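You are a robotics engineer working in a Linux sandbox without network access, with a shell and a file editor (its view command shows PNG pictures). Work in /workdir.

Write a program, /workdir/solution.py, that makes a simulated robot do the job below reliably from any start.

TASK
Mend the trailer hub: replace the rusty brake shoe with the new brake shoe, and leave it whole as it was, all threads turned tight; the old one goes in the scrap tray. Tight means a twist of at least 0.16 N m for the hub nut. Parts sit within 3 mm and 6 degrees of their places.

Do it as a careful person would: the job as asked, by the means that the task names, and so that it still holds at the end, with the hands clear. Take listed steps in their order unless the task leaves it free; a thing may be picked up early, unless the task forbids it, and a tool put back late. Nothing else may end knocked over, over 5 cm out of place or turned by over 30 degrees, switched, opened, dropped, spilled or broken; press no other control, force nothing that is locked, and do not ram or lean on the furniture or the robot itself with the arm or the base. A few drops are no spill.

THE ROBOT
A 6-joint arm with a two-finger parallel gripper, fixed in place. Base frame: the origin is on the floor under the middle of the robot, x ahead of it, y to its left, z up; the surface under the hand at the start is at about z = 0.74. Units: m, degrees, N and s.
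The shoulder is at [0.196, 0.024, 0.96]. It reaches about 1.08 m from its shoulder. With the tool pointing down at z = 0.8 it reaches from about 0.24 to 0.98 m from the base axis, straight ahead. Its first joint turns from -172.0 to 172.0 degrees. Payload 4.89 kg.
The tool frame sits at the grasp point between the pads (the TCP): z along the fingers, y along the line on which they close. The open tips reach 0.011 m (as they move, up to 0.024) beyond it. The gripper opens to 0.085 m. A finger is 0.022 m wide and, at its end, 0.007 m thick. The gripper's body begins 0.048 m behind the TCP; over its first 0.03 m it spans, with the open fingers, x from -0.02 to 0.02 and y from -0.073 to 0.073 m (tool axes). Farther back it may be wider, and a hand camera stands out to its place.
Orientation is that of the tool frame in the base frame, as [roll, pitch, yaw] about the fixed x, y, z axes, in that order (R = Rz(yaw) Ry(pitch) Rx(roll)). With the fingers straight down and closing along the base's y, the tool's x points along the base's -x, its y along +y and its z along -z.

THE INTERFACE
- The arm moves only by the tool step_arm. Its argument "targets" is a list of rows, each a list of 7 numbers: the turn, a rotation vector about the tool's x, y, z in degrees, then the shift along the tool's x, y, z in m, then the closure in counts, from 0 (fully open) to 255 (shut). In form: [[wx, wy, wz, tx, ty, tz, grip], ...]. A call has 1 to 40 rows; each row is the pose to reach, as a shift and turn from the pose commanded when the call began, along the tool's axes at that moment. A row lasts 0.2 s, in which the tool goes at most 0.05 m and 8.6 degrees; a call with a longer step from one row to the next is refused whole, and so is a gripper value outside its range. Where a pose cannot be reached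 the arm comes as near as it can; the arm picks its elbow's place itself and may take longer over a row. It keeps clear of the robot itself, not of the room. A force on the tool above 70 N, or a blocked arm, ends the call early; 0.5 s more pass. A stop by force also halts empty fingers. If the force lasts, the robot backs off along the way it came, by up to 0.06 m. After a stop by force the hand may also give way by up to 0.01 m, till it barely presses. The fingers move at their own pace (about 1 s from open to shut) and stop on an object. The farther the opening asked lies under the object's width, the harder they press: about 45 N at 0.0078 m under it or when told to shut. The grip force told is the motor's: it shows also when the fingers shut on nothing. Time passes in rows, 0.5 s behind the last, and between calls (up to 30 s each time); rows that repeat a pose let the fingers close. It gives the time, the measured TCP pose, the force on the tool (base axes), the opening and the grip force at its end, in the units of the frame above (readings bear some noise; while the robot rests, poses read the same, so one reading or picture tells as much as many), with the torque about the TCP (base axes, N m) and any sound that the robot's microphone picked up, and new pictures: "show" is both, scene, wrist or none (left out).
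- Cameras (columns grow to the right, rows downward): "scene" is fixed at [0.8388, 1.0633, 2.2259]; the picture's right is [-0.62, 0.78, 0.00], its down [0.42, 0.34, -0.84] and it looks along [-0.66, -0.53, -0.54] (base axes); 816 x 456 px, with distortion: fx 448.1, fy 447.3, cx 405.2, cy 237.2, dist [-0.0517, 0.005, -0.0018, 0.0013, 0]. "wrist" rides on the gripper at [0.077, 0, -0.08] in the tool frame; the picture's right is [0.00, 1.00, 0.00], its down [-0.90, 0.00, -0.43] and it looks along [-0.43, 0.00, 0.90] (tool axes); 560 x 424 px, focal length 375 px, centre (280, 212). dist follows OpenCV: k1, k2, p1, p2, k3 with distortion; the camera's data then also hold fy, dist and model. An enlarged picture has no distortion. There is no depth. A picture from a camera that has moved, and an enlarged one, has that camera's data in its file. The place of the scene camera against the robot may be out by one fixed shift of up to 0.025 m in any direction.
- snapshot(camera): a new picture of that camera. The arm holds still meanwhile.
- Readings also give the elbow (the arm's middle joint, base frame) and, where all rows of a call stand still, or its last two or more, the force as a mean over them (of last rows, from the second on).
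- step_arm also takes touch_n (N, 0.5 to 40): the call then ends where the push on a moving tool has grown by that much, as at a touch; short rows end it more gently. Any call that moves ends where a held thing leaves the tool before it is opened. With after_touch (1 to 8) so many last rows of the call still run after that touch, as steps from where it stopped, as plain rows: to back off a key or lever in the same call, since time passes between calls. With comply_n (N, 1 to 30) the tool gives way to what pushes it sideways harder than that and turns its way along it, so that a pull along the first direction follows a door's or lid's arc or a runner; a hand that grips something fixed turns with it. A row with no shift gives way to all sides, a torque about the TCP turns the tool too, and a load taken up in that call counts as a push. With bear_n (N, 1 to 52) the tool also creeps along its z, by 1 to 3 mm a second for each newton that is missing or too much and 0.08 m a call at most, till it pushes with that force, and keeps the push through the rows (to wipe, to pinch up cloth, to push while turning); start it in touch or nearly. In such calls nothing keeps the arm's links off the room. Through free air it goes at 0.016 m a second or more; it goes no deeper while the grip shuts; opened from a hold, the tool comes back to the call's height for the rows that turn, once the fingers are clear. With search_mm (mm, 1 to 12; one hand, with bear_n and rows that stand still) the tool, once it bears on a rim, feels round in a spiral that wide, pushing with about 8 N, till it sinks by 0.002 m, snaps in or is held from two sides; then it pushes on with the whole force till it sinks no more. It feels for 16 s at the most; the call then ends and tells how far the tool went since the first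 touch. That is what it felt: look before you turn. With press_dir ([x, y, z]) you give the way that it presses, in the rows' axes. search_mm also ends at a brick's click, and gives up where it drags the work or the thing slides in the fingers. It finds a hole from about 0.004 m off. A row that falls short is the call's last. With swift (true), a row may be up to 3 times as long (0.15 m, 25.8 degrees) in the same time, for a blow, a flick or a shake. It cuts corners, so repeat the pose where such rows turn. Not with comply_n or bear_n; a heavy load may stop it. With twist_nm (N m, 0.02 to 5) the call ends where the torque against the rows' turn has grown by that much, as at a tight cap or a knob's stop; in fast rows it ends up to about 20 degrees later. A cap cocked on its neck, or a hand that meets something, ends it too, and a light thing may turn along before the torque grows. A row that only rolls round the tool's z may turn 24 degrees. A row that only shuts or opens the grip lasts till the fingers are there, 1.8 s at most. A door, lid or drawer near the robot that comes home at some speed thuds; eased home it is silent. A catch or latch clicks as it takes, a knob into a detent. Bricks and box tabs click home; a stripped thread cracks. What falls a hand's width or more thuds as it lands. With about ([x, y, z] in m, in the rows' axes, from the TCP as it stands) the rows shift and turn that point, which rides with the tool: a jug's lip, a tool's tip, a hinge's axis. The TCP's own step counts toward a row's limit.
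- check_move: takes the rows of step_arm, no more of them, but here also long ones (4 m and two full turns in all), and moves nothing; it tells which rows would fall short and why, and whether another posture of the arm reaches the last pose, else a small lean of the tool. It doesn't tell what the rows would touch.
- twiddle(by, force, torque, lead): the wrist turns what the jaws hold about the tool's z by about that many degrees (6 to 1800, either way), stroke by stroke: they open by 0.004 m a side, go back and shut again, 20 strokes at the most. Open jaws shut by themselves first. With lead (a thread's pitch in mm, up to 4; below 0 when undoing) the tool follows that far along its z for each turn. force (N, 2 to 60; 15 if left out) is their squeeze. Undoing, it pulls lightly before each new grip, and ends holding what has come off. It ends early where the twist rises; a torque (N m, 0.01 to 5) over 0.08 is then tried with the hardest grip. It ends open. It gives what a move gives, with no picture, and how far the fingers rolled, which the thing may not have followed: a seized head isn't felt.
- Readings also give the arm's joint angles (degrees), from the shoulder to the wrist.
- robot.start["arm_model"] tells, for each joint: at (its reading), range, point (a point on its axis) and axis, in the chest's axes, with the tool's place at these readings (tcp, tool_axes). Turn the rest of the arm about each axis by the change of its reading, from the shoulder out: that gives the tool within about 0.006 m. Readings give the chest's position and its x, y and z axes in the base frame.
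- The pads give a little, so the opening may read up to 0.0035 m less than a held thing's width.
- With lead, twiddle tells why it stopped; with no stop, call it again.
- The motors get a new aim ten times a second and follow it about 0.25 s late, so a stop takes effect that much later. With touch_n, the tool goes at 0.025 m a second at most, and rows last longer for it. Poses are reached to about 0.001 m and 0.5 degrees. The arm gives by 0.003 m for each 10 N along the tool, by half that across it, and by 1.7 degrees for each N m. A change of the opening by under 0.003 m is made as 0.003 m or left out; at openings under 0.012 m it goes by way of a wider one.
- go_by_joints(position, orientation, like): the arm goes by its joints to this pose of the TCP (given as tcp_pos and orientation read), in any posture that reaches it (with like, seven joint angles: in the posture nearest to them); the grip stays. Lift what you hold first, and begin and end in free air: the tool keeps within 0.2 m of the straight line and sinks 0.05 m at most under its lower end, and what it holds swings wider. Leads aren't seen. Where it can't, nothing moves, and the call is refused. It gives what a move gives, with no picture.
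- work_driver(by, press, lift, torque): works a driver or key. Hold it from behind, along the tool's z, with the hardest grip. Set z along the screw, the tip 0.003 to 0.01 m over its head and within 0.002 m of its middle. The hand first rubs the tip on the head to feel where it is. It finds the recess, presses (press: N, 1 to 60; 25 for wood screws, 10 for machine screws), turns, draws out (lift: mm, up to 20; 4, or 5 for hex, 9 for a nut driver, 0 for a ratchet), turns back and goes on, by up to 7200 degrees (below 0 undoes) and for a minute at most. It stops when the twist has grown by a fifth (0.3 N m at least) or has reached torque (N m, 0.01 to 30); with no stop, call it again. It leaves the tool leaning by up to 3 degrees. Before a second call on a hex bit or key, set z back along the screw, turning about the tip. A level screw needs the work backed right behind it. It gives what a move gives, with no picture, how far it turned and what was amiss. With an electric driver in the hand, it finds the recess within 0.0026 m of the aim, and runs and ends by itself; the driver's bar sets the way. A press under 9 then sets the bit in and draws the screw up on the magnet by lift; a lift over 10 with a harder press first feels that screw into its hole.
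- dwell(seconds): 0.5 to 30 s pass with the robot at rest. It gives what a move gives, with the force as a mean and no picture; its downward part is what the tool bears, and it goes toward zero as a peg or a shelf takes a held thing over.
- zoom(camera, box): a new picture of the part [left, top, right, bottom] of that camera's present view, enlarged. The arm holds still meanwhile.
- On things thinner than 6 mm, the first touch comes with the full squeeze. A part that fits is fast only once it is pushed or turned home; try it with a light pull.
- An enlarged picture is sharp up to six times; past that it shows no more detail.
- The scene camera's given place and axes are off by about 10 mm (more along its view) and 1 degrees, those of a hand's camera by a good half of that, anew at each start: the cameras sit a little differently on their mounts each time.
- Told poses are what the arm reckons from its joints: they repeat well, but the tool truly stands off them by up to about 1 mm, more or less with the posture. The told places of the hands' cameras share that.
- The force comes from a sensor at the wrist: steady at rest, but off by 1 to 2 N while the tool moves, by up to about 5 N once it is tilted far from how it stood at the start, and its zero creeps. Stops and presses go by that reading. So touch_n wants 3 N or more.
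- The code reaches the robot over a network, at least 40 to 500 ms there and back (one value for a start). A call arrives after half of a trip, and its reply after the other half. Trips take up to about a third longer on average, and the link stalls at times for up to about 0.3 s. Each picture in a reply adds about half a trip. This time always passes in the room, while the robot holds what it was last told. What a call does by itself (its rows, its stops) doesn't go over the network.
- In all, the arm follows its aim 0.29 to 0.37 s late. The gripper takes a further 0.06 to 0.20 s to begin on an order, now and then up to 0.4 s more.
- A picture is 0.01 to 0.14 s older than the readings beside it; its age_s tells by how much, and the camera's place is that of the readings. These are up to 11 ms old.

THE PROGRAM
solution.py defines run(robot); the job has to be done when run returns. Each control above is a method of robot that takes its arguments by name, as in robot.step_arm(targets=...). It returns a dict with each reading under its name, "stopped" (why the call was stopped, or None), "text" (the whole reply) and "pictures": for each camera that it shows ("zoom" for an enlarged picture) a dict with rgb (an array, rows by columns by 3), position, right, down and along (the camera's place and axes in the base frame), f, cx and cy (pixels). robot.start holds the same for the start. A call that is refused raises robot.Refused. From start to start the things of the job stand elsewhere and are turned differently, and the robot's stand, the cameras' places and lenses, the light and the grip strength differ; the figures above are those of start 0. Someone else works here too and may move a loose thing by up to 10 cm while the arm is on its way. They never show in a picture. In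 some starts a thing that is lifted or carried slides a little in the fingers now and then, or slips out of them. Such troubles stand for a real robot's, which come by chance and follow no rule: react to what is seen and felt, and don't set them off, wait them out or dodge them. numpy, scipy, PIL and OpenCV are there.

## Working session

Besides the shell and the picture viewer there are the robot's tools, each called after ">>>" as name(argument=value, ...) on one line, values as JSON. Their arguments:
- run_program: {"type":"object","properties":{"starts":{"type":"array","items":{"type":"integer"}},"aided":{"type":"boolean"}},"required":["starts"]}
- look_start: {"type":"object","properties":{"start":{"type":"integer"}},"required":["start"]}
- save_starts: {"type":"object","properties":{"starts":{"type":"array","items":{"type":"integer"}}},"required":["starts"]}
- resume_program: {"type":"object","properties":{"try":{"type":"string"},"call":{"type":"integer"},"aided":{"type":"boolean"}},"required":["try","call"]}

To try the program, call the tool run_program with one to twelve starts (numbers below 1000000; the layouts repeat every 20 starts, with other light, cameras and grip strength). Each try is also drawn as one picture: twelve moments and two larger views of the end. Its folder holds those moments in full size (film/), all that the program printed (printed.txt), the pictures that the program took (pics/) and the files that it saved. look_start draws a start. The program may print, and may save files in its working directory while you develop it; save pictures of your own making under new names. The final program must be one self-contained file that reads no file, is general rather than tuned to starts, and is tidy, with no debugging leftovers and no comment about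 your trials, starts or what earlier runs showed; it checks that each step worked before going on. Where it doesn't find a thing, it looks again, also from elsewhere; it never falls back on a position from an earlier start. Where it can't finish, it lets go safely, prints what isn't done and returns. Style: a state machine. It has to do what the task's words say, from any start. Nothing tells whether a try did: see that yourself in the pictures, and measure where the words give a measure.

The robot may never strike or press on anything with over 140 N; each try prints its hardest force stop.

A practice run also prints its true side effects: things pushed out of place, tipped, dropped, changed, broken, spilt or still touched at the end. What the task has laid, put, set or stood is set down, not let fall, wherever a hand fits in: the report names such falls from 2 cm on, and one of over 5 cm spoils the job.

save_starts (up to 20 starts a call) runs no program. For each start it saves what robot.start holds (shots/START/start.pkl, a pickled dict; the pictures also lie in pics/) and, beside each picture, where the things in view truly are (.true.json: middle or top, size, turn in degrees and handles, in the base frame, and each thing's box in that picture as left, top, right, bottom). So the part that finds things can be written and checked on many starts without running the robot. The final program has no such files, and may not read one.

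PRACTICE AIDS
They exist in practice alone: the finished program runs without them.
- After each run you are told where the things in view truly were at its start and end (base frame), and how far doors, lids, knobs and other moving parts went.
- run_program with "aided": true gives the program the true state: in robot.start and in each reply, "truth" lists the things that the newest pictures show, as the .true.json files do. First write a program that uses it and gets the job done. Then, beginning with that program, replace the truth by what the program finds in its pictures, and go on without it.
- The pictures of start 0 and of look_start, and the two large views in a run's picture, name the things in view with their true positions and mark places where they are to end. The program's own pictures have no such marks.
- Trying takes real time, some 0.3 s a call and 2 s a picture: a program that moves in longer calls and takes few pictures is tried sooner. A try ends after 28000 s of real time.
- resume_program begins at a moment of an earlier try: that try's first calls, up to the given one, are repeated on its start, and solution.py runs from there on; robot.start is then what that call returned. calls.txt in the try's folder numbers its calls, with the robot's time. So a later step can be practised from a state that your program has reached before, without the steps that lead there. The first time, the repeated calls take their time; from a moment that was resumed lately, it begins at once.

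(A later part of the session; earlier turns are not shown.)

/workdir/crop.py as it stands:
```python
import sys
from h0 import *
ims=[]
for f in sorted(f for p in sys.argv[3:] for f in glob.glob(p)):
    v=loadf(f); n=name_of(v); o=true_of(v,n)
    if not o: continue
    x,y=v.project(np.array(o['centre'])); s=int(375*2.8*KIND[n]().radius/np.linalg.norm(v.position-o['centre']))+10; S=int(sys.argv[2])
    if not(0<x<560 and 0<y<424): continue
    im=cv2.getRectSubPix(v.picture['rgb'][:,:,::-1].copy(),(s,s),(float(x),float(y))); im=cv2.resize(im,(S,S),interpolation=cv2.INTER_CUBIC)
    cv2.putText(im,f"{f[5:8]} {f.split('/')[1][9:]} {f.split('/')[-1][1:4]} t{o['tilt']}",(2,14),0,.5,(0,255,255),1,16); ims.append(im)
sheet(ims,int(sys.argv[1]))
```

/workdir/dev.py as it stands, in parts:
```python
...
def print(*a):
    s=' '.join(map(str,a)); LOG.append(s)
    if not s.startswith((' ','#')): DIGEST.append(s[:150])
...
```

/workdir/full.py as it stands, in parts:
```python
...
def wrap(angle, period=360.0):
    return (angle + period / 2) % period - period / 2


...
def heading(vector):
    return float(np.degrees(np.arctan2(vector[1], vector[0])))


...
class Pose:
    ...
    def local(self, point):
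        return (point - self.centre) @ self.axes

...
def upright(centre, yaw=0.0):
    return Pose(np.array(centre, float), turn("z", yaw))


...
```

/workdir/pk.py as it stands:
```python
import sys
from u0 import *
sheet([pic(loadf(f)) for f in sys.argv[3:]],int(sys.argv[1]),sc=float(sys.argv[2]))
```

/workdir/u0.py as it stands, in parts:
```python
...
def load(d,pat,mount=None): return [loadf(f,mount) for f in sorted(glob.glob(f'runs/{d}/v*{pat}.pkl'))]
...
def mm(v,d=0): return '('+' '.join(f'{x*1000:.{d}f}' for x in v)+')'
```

```bash
cd /workdir; python lg.py '048_start167' 12 16 | head -70; OMP_NUM_THREADS=1 python crop.py 6 200 'runs/048_start167/v*return-spring.pkl'; ls runs/048_start167/*.ck
```

```text
== 048_start167 END t 1331.4 calls 548
#12 take off the return spring t=436 call=236
  LOCATE v35 .94/.43d1.4t0 seated err(0 0 -0) tt 0
  GRIP w=.046 yaw 90 lean 0 cost .0 fits True
DROP return spring at (-23 -7 201)
  SET_DOWN v36 (-45 28 201)
take off the return spring: it has left the fingers
  LOCATE v36 S[.92/.36] (-3 -49 35) tilt 158 err(14 -6 -24) tt 180
  APPROACH v37 S[.92/.36] S[.97/.40] S[.97/.40] (-12 -37 61) tilt 179 err(-0 -0 2) tt 180
  GRIP w=.0023 yaw -159 lean 0 cost 2.5 fits False
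  SET_DOWN v39 (135 171 64)
  LOCATE v39 .80/.28d3.3t112 (90 144 11) tilt 112 err(0 2 -2) tt 157
#16 fit the return spring t=800 call=386
  LOCATE v58 .77/.29d2.2t112 (89 146 11) tilt 112 err(0 2 -2) tt 157
  APPROACH v59 S[.98/.48] S[.97/.49] S[.98/.47] (83 143 19) tilt 155 err(-0 -0 0) tt 157
  GRIP w=.0027 yaw -165 lean 30 cost 5.5 fits False
fit the return spring: it has left the fingers
  LOCATE v61 S[1.00/.50] (94 146 13) tilt 125 err(-0 -0 1) tt 112
  APPROACH v62 S[1.00/.50] S[.94/.45] S[.98/.47] (95 146 11) tilt 112 err(0 -0 1) tt 112
  GRIP w=.046 yaw -163 lean 10 cost .5 fits False
  SET_DOWN v64 (-117 118 45)
  LOCATE v64 .66/.27d6.7t22 S[.98/.47] (-81 80 26) tilt 122 err(1 -1 2) tt 112
  APPROACH v65 S[.98/.47] S[.98/.46] S[.94/.44] (-81 82 23) tilt 112 err(0 -1 1) tt 112
  GRIP w=.0562 yaw 133 lean 10 cost .5 fits False
fit the return spring: the fingers met something on their way
  LOCATE v67 .97/.46d.1t112 (-81 82 23) tilt 112 err(0 -1 1) tt 112
  APPROACH v68 S[.94/.43] S[.98/.49] S[.98/.50] (-81 82 23) tilt 112 err(0 -1 1) tt 112
      [449] step_arm [] stopped in row 11: the force on the tool passed its limit at 112 N (th F [-1.2, .5, 5.8] w .0566 at (-55 48 85)
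  GRIP w=.0566 yaw 133 lean 30 cost 1.5 fits False
fit the return spring: the arm was stopped: stopped in row 11: the force on the tool passed its limit at 112 N (the readings are from after the stop); the commanded pose 
  LOCATE v70 .98/.53d.1t112 (-81 82 23) tilt 112 err(0 -1 1) tt 112
  APPROACH v71 S[.98/.53] S[1.00/.50] S[.98/.52] (-81 82 23) tilt 112 err(0 -1 1) tt 112
  GRIP w=.0562 yaw 133 lean 20 cost 1.0 fits False
fit the return spring: the fingers met something on their way
  LOCATE v73 .98/.53d.5t112 (-81 81 23) tilt 112 err(1 -1 1) tt 112
  APPROACH v74 S[.98/.52] S[.97/.49] S[.97/.50] (-81 81 23) tilt 112 err(0 -1 1) tt 112
      [476] step_arm []  F [-6.3, 3.7, 3.5] w .0593 at (-57 54 63)
  GRIP w=.0555 yaw -47 lean 30 cost 1.5 fits False
fit the return spring: the fingers met something on their way
  LOCATE v76 .97/.53d.4t112 (-81 81 23) tilt 112 err(1 -0 1) tt 112
  APPROACH v77 S[.97/.53] S[.97/.49] S[.98/.50] (-81 81 23) tilt 112 err(0 -1 1) tt 112
  GRIP w=.0562 yaw 133 lean 10 cost .5 fits False
fit the return spring: the fingers met something on their way
  LOCATE v79 .98/.53d.2t112 (-81 81 23) tilt 112 err(1 -1 1) tt 112
  APPROACH v80 S[.98/.54] S[.97/.49] S[.98/.50] (-81 81 23) tilt 112 err(0 -1 1) tt 112
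      [504] step_arm []  F [-12.9, 5.4, 67.0] w .0566 at (-54 49 80)
      [505] step_arm [] stopped in row 2: the force on the tool passed its limit at 80 N (the  F [-8.3, 1.7, 3.5] w .0566 at (-55 50 78)
  GRIP w=.0566 yaw 133 lean 30 cost 1.5 fits False
fit the return spring: the arm was stopped: stopped in row 2: the force on the tool passed its limit at 80 N (the readings are from after the stop); the commanded pose is
  LOCATE v82 .98/.53d.3t112 (-81 81 23) tilt 112 err(0 -1 1) tt 112
  APPROACH v83 S[.98/.53] S[.97/.50] S[.98/.53] (-81 81 23) tilt 112 err(0 -1 1) tt 112
  GRIP w=.0562 yaw 133 lean 20 cost 1.0 fits False
fit the return spring: the fingers met something on their way
  LOCATE v85 .97/.54d.2t112 (-81 81 23) tilt 112 err(1 -1 1) tt 112
  APPROACH v86 S[.98/.55] S[.97/.46] S[.92/.43] (-81 82 23) tilt 112 err(0 -0 1) tt 112
      [532] step_arm []  F [1.0, .9, 3.1] w .0562 at (-57 54 69)
  GRIP w=.0562 yaw -47 lean 20 cost 1.0 fits False
fit the return spring: the fingers met something on their way
  LOCATE v88 .95/.49d.1t112 (-81 81 23) tilt 112 err(0 -1 1) tt 112
  APPROACH v89 S[.97/.49] S[.94/.44] S[.98/.52] (-81 81 23) tilt 112 err(0 -1 1) tt 112
  GRIP w=.0559 yaw -47 lean 10 cost .5 fits False
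fit the return spring: the fingers met something on their way
Giving up: too many attempts. Not done: fit the return spring; fit the return spring; fit the steady spring; fit the steady cap; fit the return spring; fit the return spr
END t 1331.4 calls 548
runs/048_start167/ck00_0.ck
runs/048_start167/ck01_29.ck
runs/048_start167/ck02_32.ck
runs/048_start167/ck03_35.ck
runs/048_start167/ck04_52.ck
runs/048_start167/ck05_102.ck
runs/048_start167/ck06_125.ck
runs/048_start167/ck07_165.ck
runs/048_start167/ck08_181.ck
runs/048_start167/ck09_187.ck
runs/048_start167/ck10_204.ck
runs/048_start167/ck11_220.ck
runs/048_start167/ck12_236.ck
runs/048_start167/ck13_272.ck
runs/048_start167/ck14_278.ck
runs/048_start167/ck15_340.ck
runs/048_start167/ck16_386.ck
```

View /workdir/m.png

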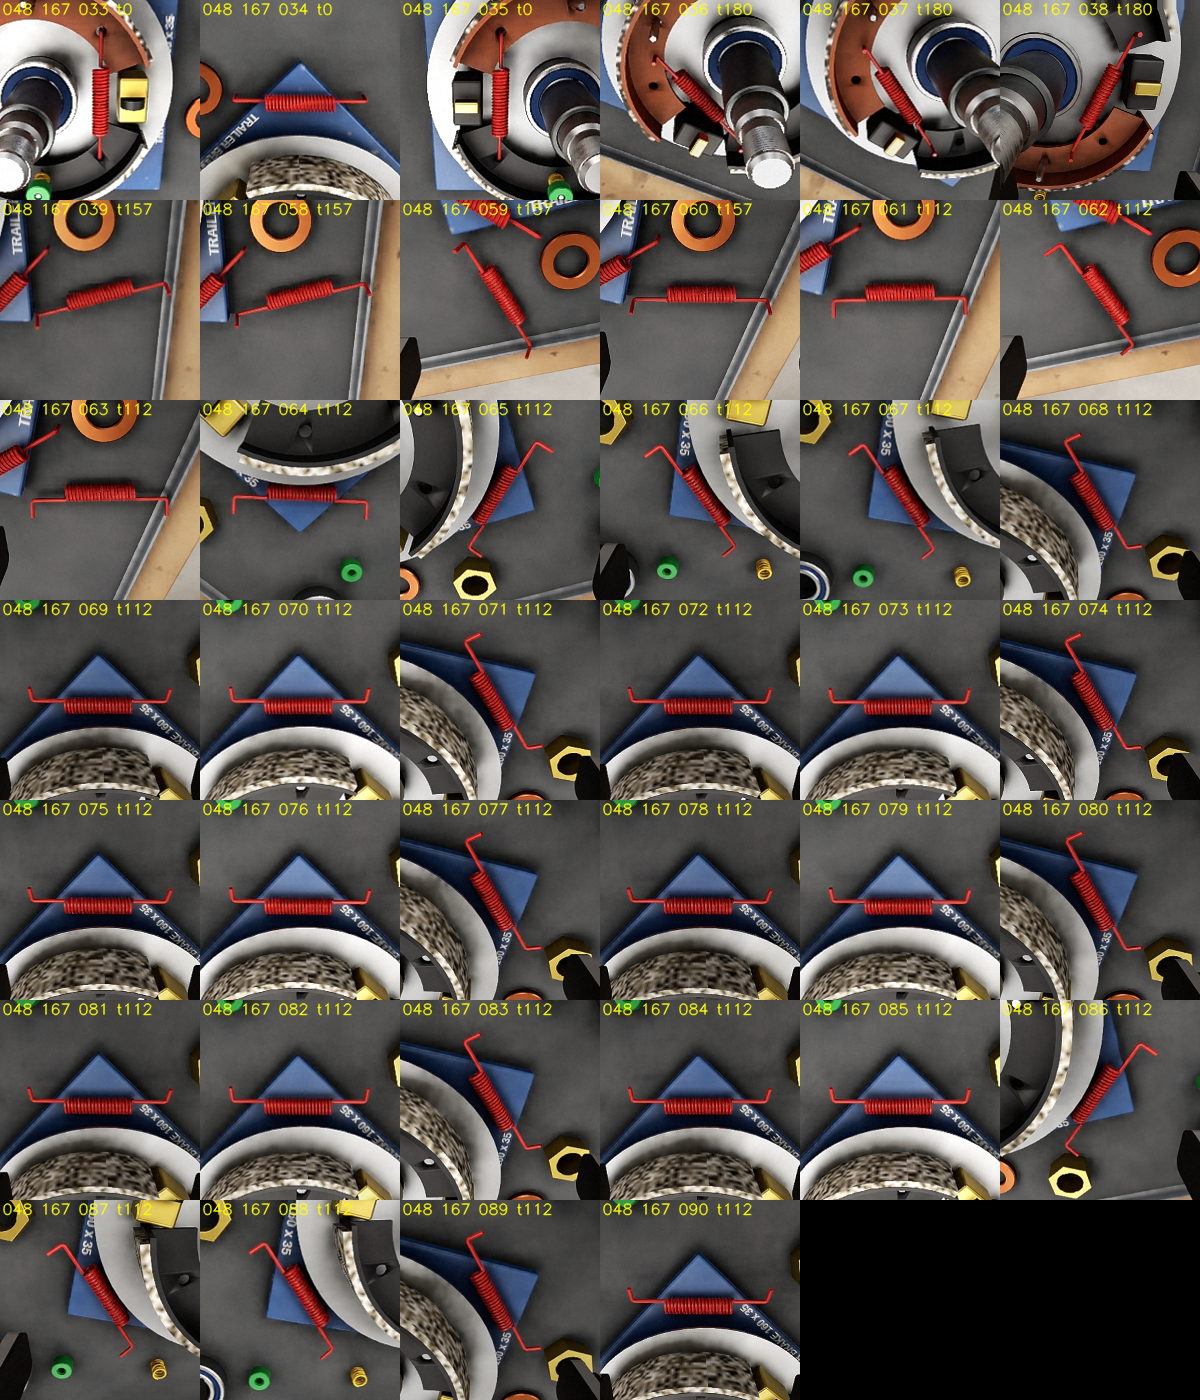

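```bash
cd /workdir; python lg.py '048_start170' 16 17 21 | grep -v 'LOCATE' | cut -c1-140| sed 's/fit the return spring: //' | head -90; OMP_NUM_THREADS=1 python crop.py 6 220 'runs/048_start161/v07[678]*return-spring.pkl' 'runs/048_start161/v09[58]*return-spring.pkl' 'runs/048_start170/v*[0369]_*return-spring.pkl' 
```

```text
== 048_start170 END t 3001.1 calls 1091
#16 fit the return spring t=671 call=343
  APPROACH v54 S[.95/.39] S[.94/.40] S[.92/.43] (-76 76 2) tilt 0 err(1 -1 -0) tt 0
  GRIP w=.0461 yaw 134 lean 0 cost .0 fits True
DROP return spring at (0 -41 200)
it has left the fingers
  APPROACH v59 S[.84/.26] S[.88/.31] S[.80/.26] (4 -18 31) tilt 72 err(1 0 0) tt 73
      [379] step_arm []  F [-8.0, 2.6, 51.6] w .0564 at (4 -19 100)
  GRIP w=.0564 yaw -108 lean 20 cost 1.0 fits False
the fingers met something on their way
  APPROACH v62 S[.81/.31] S[.88/.30] S[.75/.27] (4 -18 31) tilt 72 err(0 0 0) tt 73
  GRIP w=.0564 yaw -108 lean 0 cost .0 fits False
the fingers met something on their way
  APPROACH v65 S[.84/.29] S[.91/.32] S[.81/.26] (3 -18 31) tilt 72 err(1 -0 0) tt 73
  GRIP w=.0564 yaw -108 lean 10 cost .5 fits False
the fingers met something on their way
  APPROACH v70 S[.89/.27] S[.67/.21] S[.78/.25] (4 -18 31) tilt 72 err(1 0 0) tt 73
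      [431] step_arm []  F [-9.0, 3.3, 44.3] w .0564 at (2 -26 97)
  GRIP w=.0564 yaw -108 lean 10 cost .5 fits False
the fingers met something on their way
  APPROACH v73 S[.89/.27] S[.70/.21] S[.78/.21] (4 -18 31) tilt 72 err(1 0 0) tt 73
  GRIP w=.0564 yaw -108 lean 20 cost 1.0 fits False
the fingers met something on their way
  APPROACH v76 S[.86/.29] S[.75/.26] S[.72/.22] (3 -18 31) tilt 72 err(0 0 0) tt 73
      [464] step_arm [] stopped in row 11: the force on the tool passed its limit at 92 N (the F [-2.6, -.9, -.4] w .0564 at (6 -12 98)
  GRIP w=.0564 yaw -108 lean 30 cost 1.5 fits False
the arm was stopped: stopped in row 11: the force on the tool passed its limit at 92 N (the readings are from after t
  APPROACH v79 S[.84/.30] S[.66/.34] S[.56/.23] (290 75 14) tilt 85 no truth
it is not where it seemed to be
  APPROACH v83 S[.84/.24] S[.58/.23] S[.47/.26] (269 20 3) tilt 15 no truth
it is not where it seemed to be
  APPROACH v89 S[.83/.23] (324 -20 27) tilt 169 err(244 104 5) tt 0
it is not where it seemed to be
SKIP fit the return spring too many attempts
#17 fit the return spring t=1352 call=510
  APPROACH v90 S[.94/.42] S[.92/.40] S[.92/.41] (77 77 2) tilt 0 err(0 -1 -0) tt 0
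  GRIP w=.0461 yaw 45 lean 0 cost .0 fits True
DROP return spring at (11 46 201)
it has left the fingers
  APPROACH v93 S[1.00/.36] S[.94/.36] S[.91/.34] (121 -22 23) tilt 179 err(-0 0 2) tt 176
  GRIP w=.0024 yaw 6 lean 30 cost 5.5 fits False
  SET_DOWN v95 (152 16 225)
the arm was stopped: out of reach
  SET_DOWN v95 (33 171 73)
  APPROACH v96 S[.98/.43] S[.94/.45] S[1.00/.44] (111 146 19) tilt 155 err(0 -0 0) tt 158
  GRIP w=.0 yaw -172 lean 30 cost 5.5 fits False
the fingers have not closed on it
  APPROACH v99 S[.98/.45] S[.97/.45] S[.98/.45] (119 147 15) tilt 132 err(1 -0 -1) tt 120
  GRIP w=.0 yaw -168 lean 15 cost 4.0 fits False
the fingers have not closed on it
  APPROACH v102 S[1.00/.43] S[.98/.42] S[1.00/.44] (121 147 11) tilt 112 err(1 0 -0) tt 112
  GRIP w=.0456 yaw -169 lean 10 cost .5 fits False
  SET_DOWN v104 (107 128 47)
  APPROACH v105 S[.92/.41] S[.94/.43] S[.94/.40] (81 83 4) tilt 21 err(1 0 1) tt 22
  GRIP w=.0461 yaw -122 lean 10 cost .5 fits False
  SET_DOWN v107 (98 98 70)
  APPROACH v108 S[.95/.38] S[.94/.43] S[.94/.41] (76 76 4) tilt 1 err(0 -0 2) tt 0
  GRIP w=.0461 yaw 45 lean 0 cost .0 fits True
   1x in (-0.2 0.6 1.0) [-0.1 -0.8 -0.4]
  INSERT v110 .89/.28d.3t0 .89/.28d.2t1 (1 41 114)
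#21 fit the return spring t=2004 call=788
  APPROACH v141 S[.89/.29] S[.81/.27] S[.78/.26] (4 -18 31) tilt 72 err(1 0 0) tt 73
  GRIP w=.0564 yaw -108 lean 0 cost .0 fits False
the fingers met something on their way
  APPROACH v144 S[.77/.24] S[.77/.26] S[.78/.25] (4 -18 31) tilt 72 err(0 0 0) tt 73
      [823] step_arm [] stopped in row 10: the force on the tool passed its limit at 70 N (the F [-4.8, 1.1, 1.8] w .0564 at (3 -19 100)
  GRIP w=.0564 yaw -108 lean 20 cost 1.0 fits False
the arm was stopped: stopped in row 10: the force on the tool passed its limit at 70 N (the readings are from after t
  APPROACH v147 S[.78/.25] S[.91/.28] S[.78/.27] (4 -18 31) tilt 72 err(0 -0 0) tt 73
  GRIP w=.0564 yaw -108 lean 10 cost .5 fits False
the fingers met something on their way
  APPROACH v152 S[.84/.26] S[.75/.21] S[.80/.29] (3 -18 31) tilt 72 err(1 -0 0) tt 73
      [858] step_arm [] stopped in row 22: the force on the tool passed its limit at 70 N (the F [-6.9, 1.0, 6.7] w .0564 at (1 -26 97)
  GRIP w=.0564 yaw -108 lean 10 cost .5 fits False
the arm was stopped: stopped in row 22: the force on the tool passed its limit at 70 N (the readings are from after t
  APPROACH v155 S[.80/.26] S[.75/.23] S[.83/.34] (4 -18 31) tilt 72 err(1 -0 0) tt 73
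  GRIP w=.0564 yaw -108 lean 20 cost 1.0 fits False
the fingers met something on their way
the arm was stopped: out of reach
  APPROACH v158 S[.86/.27] S[.78/.25] S[.67/.25] (3 -18 31) tilt 72 err(0 0 0) tt 73
  GRIP w=.0559 yaw -108 lean 0 cost .0 fits False
the fingers met something on their way
  APPROACH v165 S[.89/.24] S[.81/.24] S[.83/.28] (4 -19 31) tilt 72 err(1 -0 0) tt 73
      [918] step_arm []  F [-1.5, .6, 53.1] w .0559 at (6 -13 98)
  GRIP w=.0559 yaw -108 lean 30 cost 1.5 fits False
the fingers met something on their way
  APPROACH v168 S[.88/.29] S[.75/.22] S[.83/.29] (4 -18 31) tilt 72 err(1 -0 0) tt 73
  GRIP w=.0559 yaw 72 lean 0 cost .0 fits False
the fingers met something on their way
  APPROACH v171 S[.75/.23] S[.75/.26] S[.88/.28] (4 -18 31) tilt 72 err(1 -0 0) tt 73
```

View /workdir/m.png

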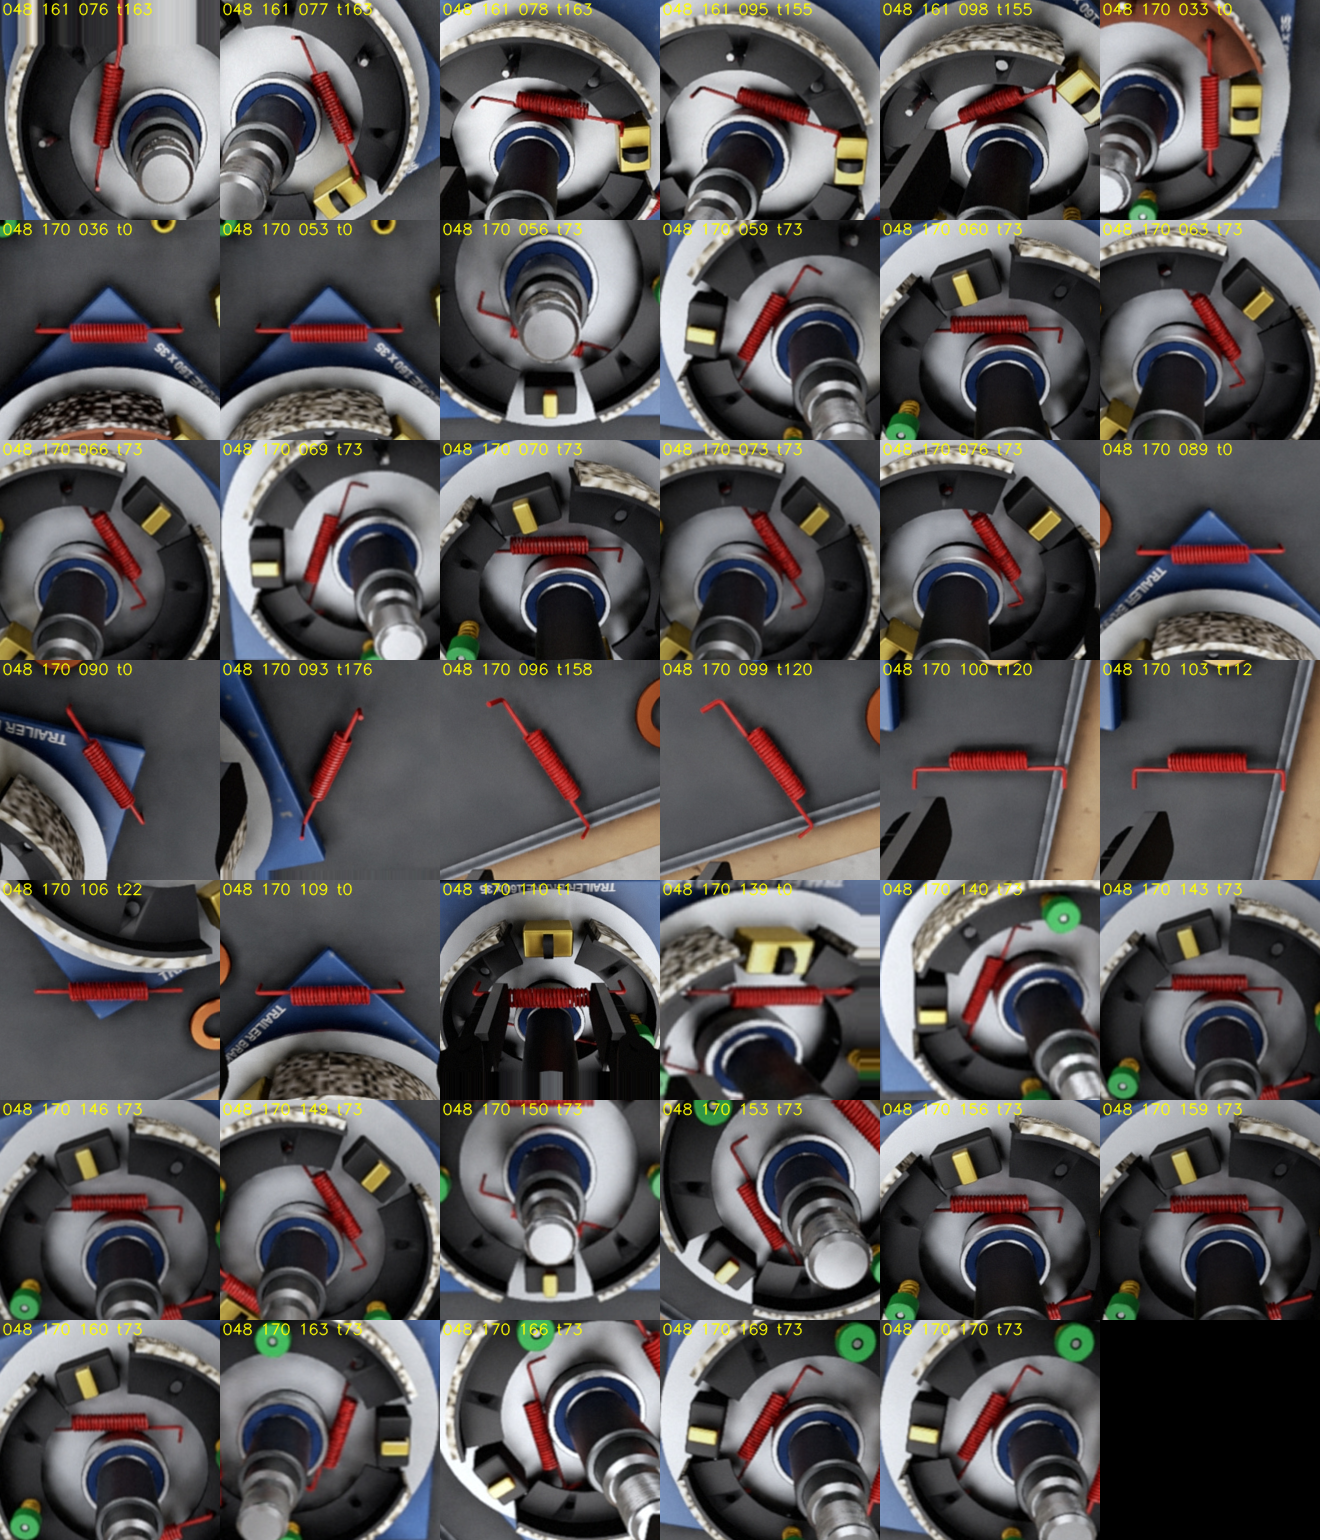

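```bash
cd /workdir; python lg.py '048_start164' 3 | cut -c1-150| sed 's/take off the dust cap: //' | head -24;python lg.py '048_start173' 3 | cut -c1-150| sed 's/take off the dust cap: //' | head -24; OMP_NUM_THREADS=1 python crop.py 7 190 'runs/048_start164/v0[0-5]*dust-cap.pkl' 'runs/048_start173/v0[0-5]*dust-cap.pkl'; python - <<'E'
from u0 import *
for n in range(20):
    s=pickle.load(open(f'shots/{n}/start.pkl','rb')); base=np.array(s['arm_model']['point'][0])+s['chest position']
    T=json.load(open(glob.glob(f'shots/{n}/pics/*scene.true.json')[0])); T=T if isinstance(T,list) else T.get('things',T)
    d=[o for o in T if o['name']=='brake drum']
    if not d: print(n,'none'); continue
    c=np.array(d[0]['centre']); y=heading(base-c)-90; y+=wrap(d[0]['yaw']-y,90); print(n,mm(upright(c,y).local(base)[:2]),end='; ')
E
```

```text
== 048_start164 END t 2907.7 calls 1278
#3 take off the dust cap t=58 call=38
  LOCATE v12 .91/.45d.2t0 seated err(1 -0 0) tt 0
  GRIP w=.0498 yaw 90 lean 0 cost .0 fits True
DROP dust cap at (-53 25 214)
  SET_DOWN v13 (-95 45 187)
it has left the fingers
  LOCATE v13 S[.72/.30] S[.81/.35] S[.90/.40] (-35 -9 51) tilt 138 err(105 8 22) tt 158
  APPROACH v16 S[.90/.40] S[.72/.38] S[.63/.28] (37 -53 25) tilt 106 err(187 29 -3) tt 158
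  GRIP w=.0806 yaw 103 lean 20 cost 2.0 fits False
the fingers met something on their way
  LOCATE v18 .47/.21d7.2t106 S[.67/.39] S[.68/.28] .53/.24d6.3t106 S[.74/.28] .40/.17d2.9t106 S[.66/.38] .47/.19d4.9t106 S[.60/.33] .62/.28d1.9t106 S[
  APPROACH v25 S[.87/.35] S[.71/.36] S[.64/.27] (0 -93 32) tilt 4 err(189 -25 3) tt 158
it is not where it seemed to be
  LOCATE v27 S[.67/.28] S[.93/.53] (1 -5 93) tilt 15 err(128 37 65) tt 158
  APPROACH v29 S[.93/.53] S[.59/.34] S[.70/.29] (7 6 105) tilt 25 err(124 49 76) tt 158
  GRIP w=.0467 yaw -135 lean 0 cost .3 fits False
the fingers have not closed on it
  LOCATE v31 .42/.20d.6t25 S[.72/.30] .44/.08d1.4t25 S[.79/.31] .52/.10d4.8t0 .54/.28d.9t25 S[.71/.32] .45/.07d2.2t25 S[.67/.33] .47/.13d5.4t25 S[.87/
  APPROACH v36 S[.87/.34] S[1.00/.23] S[.76/.37] (0 -90 34) tilt 4 err(187 -24 6) tt 158
it is not where it seemed to be
  LOCATE v38 S[.55/.26] S[.78/.38] S[.67/.39] S[.63/.34] S[.69/.35] S[.76/.33] S[.81/.31] S[.83/.35] (-81 -97 27) tilt 8 err(135 -86 -2) tt 158
  APPROACH v46 S[.83/.35] S[.51/.24] S[.57/.28] (-81 -97 27) tilt 8 err(135 -86 -2) tt 158
it is not where it seemed to be
== 048_start173 END t 3409.8 calls 1348
#3 take off the dust cap t=55 call=35
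  LOCATE v11 .97/.50d.4t0 seated err(-1 1 -1) tt 0
  GRIP w=.0497 yaw 90 lean 0 cost .0 fits True
DROP dust cap at (-53 24 214)
  SET_DOWN v12 (-95 45 187)
it has left the fingers
  LOCATE v12 S[.76/.36] S[.81/.37] S[.91/.39] (-35 -19 54) tilt 139 err(327 129 25) tt 107
  APPROACH v15 S[.91/.39] S[.74/.34] S[.72/.39] (-35 -19 54) tilt 139 err(327 129 25) tt 107
it is not where it seemed to be
  LOCATE v17 S[.68/.38] .46/.12d5.3t0 S[.71/.35] S[.79/.32] S[.67/.38] S[.81/.34] S[.67/.42] S[.78/.39] S[.98/.45] (-11 26 47) tilt 143 err(312 178 18
  APPROACH v25 S[.98/.45] S[.68/.40] S[.65/.30] (-11 26 47) tilt 143 err(312 178 18) tt 107
it is not where it seemed to be
  LOCATE v27 S[.79/.36] S[.80/.33] S[.72/.39] S[.67/.36] S[.88/.35] (1 29 38) tilt 140 err(319 189 9) tt 107
  APPROACH v32 S[.88/.35] S[.78/.43] S[1.00/.28] (28 46 65) tilt 121 err(326 219 36) tt 107
  GRIP w=.078 yaw 59 lean 30 cost 3.0 fits False
the fingers met something on their way
  LOCATE v34 .64/.24d1.6t121 S[.74/.30] .79/.28d1.2t121 (27 46 65) tilt 121 err(324 218 36) tt 107
  APPROACH v36 S[.82/.33] S[.73/.27] S[.60/.30] (27 46 65) tilt 121 err(324 218 36) tt 107
it is not where it seemed to be
  LOCATE v38 S[.72/.31] S[.76/.32] S[.82/.39] (32 -18 39) tilt 15 err(374 177 10) tt 107
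  APPROACH v41 S[.82/.39] S[.67/.25] S[1.00/.83] (32 -18 39) tilt 15 err(374 177 10) tt 107
it is not where it seemed to be
  LOCATE v43 S[.73/.28] S[.68/.45] S[.70/.40] S[.75/.39] S[.67/.38] S[.79/.31] S[.89/.33] (-1 -91 37) tilt 3 err(402 101 8) tt 107
0 (-210 670); 1 (-228 628); 2 (-327 627); 3 (-229 728); 4 (-278 627); 5 (-177 578); 6 (-327 627); 7 (-178 677); 8 (-328 727); 9 (-278 678); 10 (-278 727); 11 (-210 620); 12 (-228 628); 13 (-178 778); 14 (-128 728); 15 (-278 777); 16 (-170 560); 17 (-160 770); 18 (-227 728); 19 (-227 728); 
```

View /workdir/m.png

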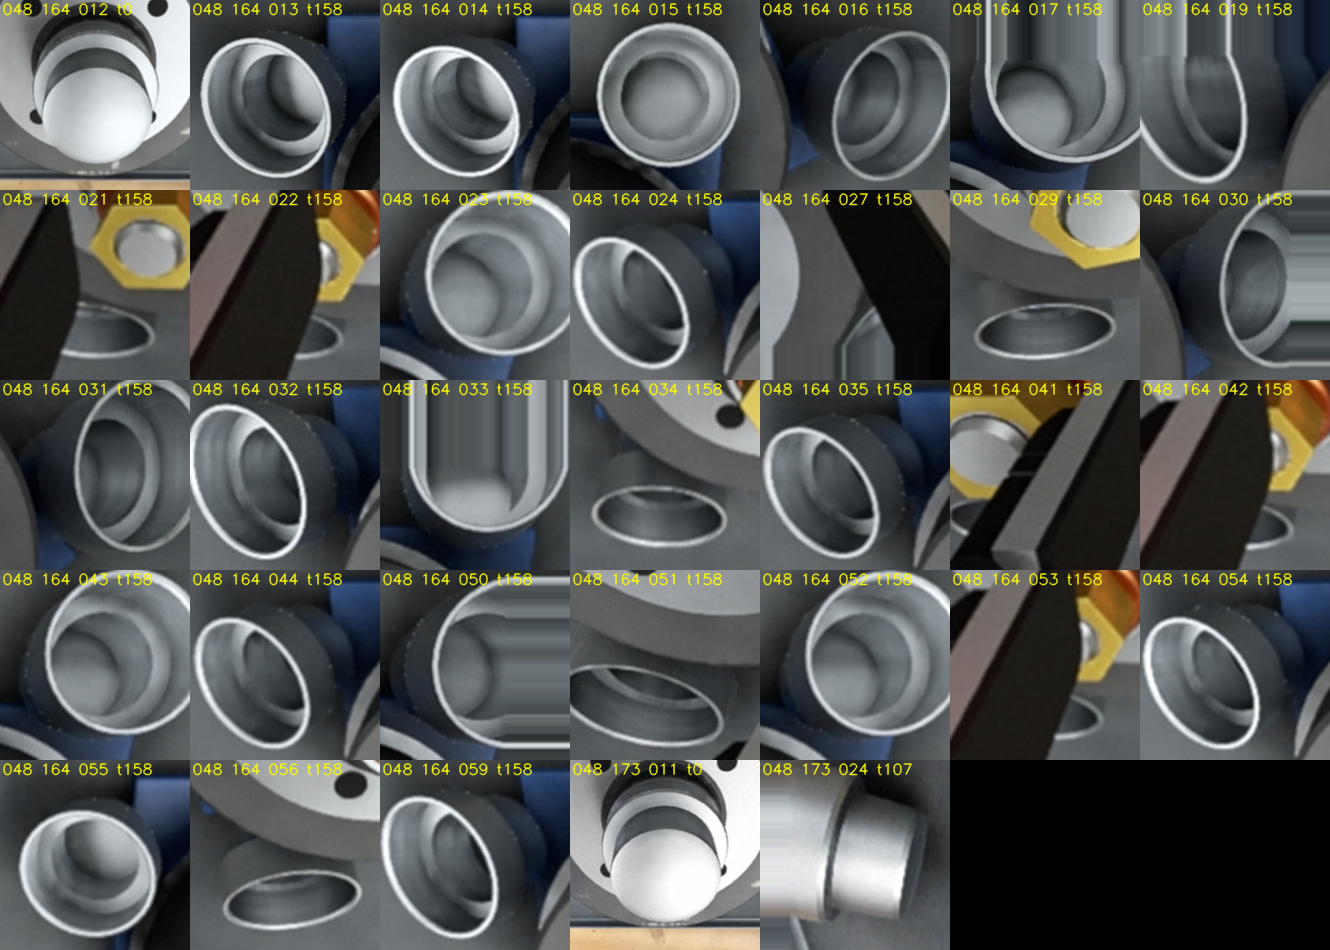

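```bash
cd /workdir; f(){ python lg.py $1 $2 | grep -v LOCATE | sed -E 's/S\[[^]]*\] //g; s/^fit the [a-z ]*: //' | cut -c1-110 | head -$3; }; f 048_start164 24 24; f 048_start161 19 40; f 048_start170 18 26; f 048_start173 16 14; ls runs/048_start173/v*return-spring.pkl | sed -n 4,14p | xargs -n1 basename | cut -c1-12 | tr '\n' ' '; ls runs/048_start164/v*washer.pkl | xargs -n1 basename | cut -c1-8 | tr '\n' ' '
```

```text
== 048_start164 END t 2907.7 calls 1278
#24 fit the thrust washer t=2058 call=951
  APPROACH v187 (32 142 3) tilt 0 err(-31 -56 1) tt 0
it is not where it seemed to be
  GRIP w=.0517 yaw 135 lean 0 cost .0 fits True
the fingers met something on their way
  GRIP w=.0524 yaw 150 lean 0 cost .0 fits True
the fingers met something on their way
  GRIP w=.0524 yaw 165 lean 0 cost .0 fits True
the fingers met something on their way
  GRIP w=.0524 yaw -180 lean 0 cost .0 fits True
the fingers met something on their way
  GRIP w=.0524 yaw -165 lean 0 cost .0 fits True
the fingers met something on their way
  GRIP w=.0376 yaw 120 lean 0 cost .0 fits True
   1x in (0.1 -0.5 -0.1) [ 0.5 -1.   1.2]
  INSERT v207 .91/.41d.5t0 (-0 0 181)
== 048_start161 END t 3304.3 calls 1401
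#19 fit the steady cap t=1552 call=615
  GRIP w=.016 yaw 120 lean 0 cost .0 fits True
DROP steady cap at (-57 0 109)
it has left the fingers
  APPROACH v117 (-70 5 71) tilt 76 err(-0 -0 2) tt 75
  GRIP w=.0131 yaw -143 lean 0 cost .0 fits False
      [648] step_arm [] stopped in row 2: the force on the tool passed its limit at 70 N (the  F [-.3, .1, 1.2
it has left the fingers
  APPROACH v120 (25 -30 19) tilt 84 err(-3 -46 -46) tt 0
it is not where it seemed to be
  APPROACH v126 (14 -31 38) tilt 80 err(1 -1 2) tt 90
  GRIP w=.0304 yaw -70 lean 15 cost 1.5 fits False
the fingers met something on their way
  APPROACH v129 (13 -30 38) tilt 90 err(-0 -0 2) tt 90
      [695] step_arm []  F [-11.5, 8.0, 21.9] w .0304 at (19 -48 83)
  GRIP w=.0301 yaw -72 lean 30 cost 3.0 fits False
the fingers met something on their way
  APPROACH v132 (14 -30 39) tilt 82 err(-0 -0 3) tt 90
  GRIP w=.0304 yaw -71 lean 15 cost 1.5 fits False
the fingers met something on their way
  APPROACH v135 (13 -30 38) tilt 83 err(-0 -0 3) tt 90
  GRIP w=.0148 yaw -70 lean 0 cost .0 fits False
  SET_DOWN v137 (-355 81 37)
  GRIP w=.0157 yaw 30 lean 15 cost 1.5 fits False
  SET_DOWN v140 (-359 81 38)
  APPROACH v141 (-302 82 8) tilt 90 err(-0 -0 2) tt 90
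  GRIP w=.0148 yaw 1 lean 0 cost .0 fits False
  SET_DOWN v143 (-355 80 37)
  GRIP w=.0148 yaw -30 lean 0 cost .0 fits True
   1x in (0.3 0.3 6.7) [ 0.   0.2 -0.1]
  INSERT v146 .88/.26d.7t0 (-58 -0 135)
      [794] step_arm ['heard: snap']  F [-4.3, 4.2, 23.4] w .0085 at (-57 -0 95)
  PRESS fast True
== 048_start170 END t 3001.1 calls 1091
#18 fit the steady spring t=1766 call=655
  GRIP w=.0128 yaw -180 lean 0 cost .0 fits True
DROP steady spring at (-79 81 108)
it has left the fingers
  GRIP w=.0207 yaw -75 lean 0 cost .0 fits True
the fingers met something on their way
  GRIP w=.0207 yaw -75 lean 0 cost .0 fits True
the fingers met something on their way
  GRIP w=.0207 yaw -60 lean 0 cost .0 fits True
the fingers met something on their way
  GRIP w=.0128 yaw -75 lean 20 cost 2.0 fits False
  SET_DOWN v127 (-98 88 70)
  GRIP w=.0128 yaw 150 lean 0 cost .0 fits True
   1x in (0.0 0.2 -0.1) [0.5 0.  0.7]
  INSERT v130 .97/.35d.1t0 (-57 0 115)
== 048_start173 END t 3409.8 calls 1348
#16 fit the return spring t=1231 call=544
  APPROACH v118 (-95 27 60) tilt 110 err(-2 -50 38) tt 112
  GRIP w=.0031 yaw -118 lean 0 cost 2.0 fits False
the fingers have not closed on it
  APPROACH v121 (-97 25 60) tilt 110 err(-1 -53 38) tt 112
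it is not where it seemed to be
  APPROACH v126 (-72 65 23) tilt 112 err(0 0 0) tt 112
  GRIP w=.0588 yaw -58 lean 10 cost .5 fits False
the fingers met something on their way
  APPROACH v134 (-72 65 23) tilt 112 err(0 0 0) tt 112
  GRIP w=.0593 yaw -58 lean 20 cost 1.0 fits False
the fingers met something on their way
  APPROACH v145 (-106 25 48) tilt 67 err(-1 -42 32) tt 112
v092_LOCATE_ v109_LOCATE_ v110_LOCATE_ v111_LOCATE_ v112_LOCATE_ v113_LOCATE_ v114_LOCATE_ v115_LOCATE_ v116_LOCATE_ v117_LOCATE_ v118_APPROAC v085_LOC v086_LOC v087_APP v088_APP v089_LOC v186_LOC v187_APP v188_APP v189_LOC v190_APP v191_APP v192_LOC v193_APP v194_APP v195_LOC v196_APP v197_APP v198_LOC v199_APP v200_APP v201_LOC v202_APP v203_APP v204_LOC v205_APP v206_APP v207_INS v208_LOC 
```

```bash
cd /workdir; python lg.py 048_start164 24 | grep LOCATE | head -4; python lg.py 048_start173 16 | grep LOCATE | head -3; OMP_NUM_THREADS=1 python pk.py 3 0.8 runs/048_start164/v186* runs/048_start164/v191* runs/048_start173/v092* runs/048_start173/v109* runs/048_start173/v118* runs/048_start173/v126*
```

```text
  LOCATE v186 1.00/.65d.3t0 (32 142 3) tilt 0 err(1 0 1) tt 0
  LOCATE v189 S[1.00/.74] (94 159 3) tilt 3 err(0 -0 1) tt 0
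  LOCATE v192 1.00/.72d.1t0 (94 159 3) tilt 0 err(0 -0 1) tt 0
  LOCATE v195 1.00/.72d.4t0 (94 159 3) tilt 0 err(1 0 1) tt 0
  LOCATE v109 S[.70/.34] S[.69/.35] S[.78/.33] S[.73/.32] S[.73/.32] S[.64/.27] S[.79/.45] S[.42/.21] S[.86/.27] (-91 34 45) tilt 110 err(-93 -156 29) tt 0
  LOCATE v120 .79/.42d3.1t110 (-97 25 60) tilt 110 err(-1 -53 38) tt 112
  LOCATE v123 S[.62/.31] S[.55/.23] S[.83/.43] (-104 36 28) tilt 61 err(-9 -32 14) tt 112
```

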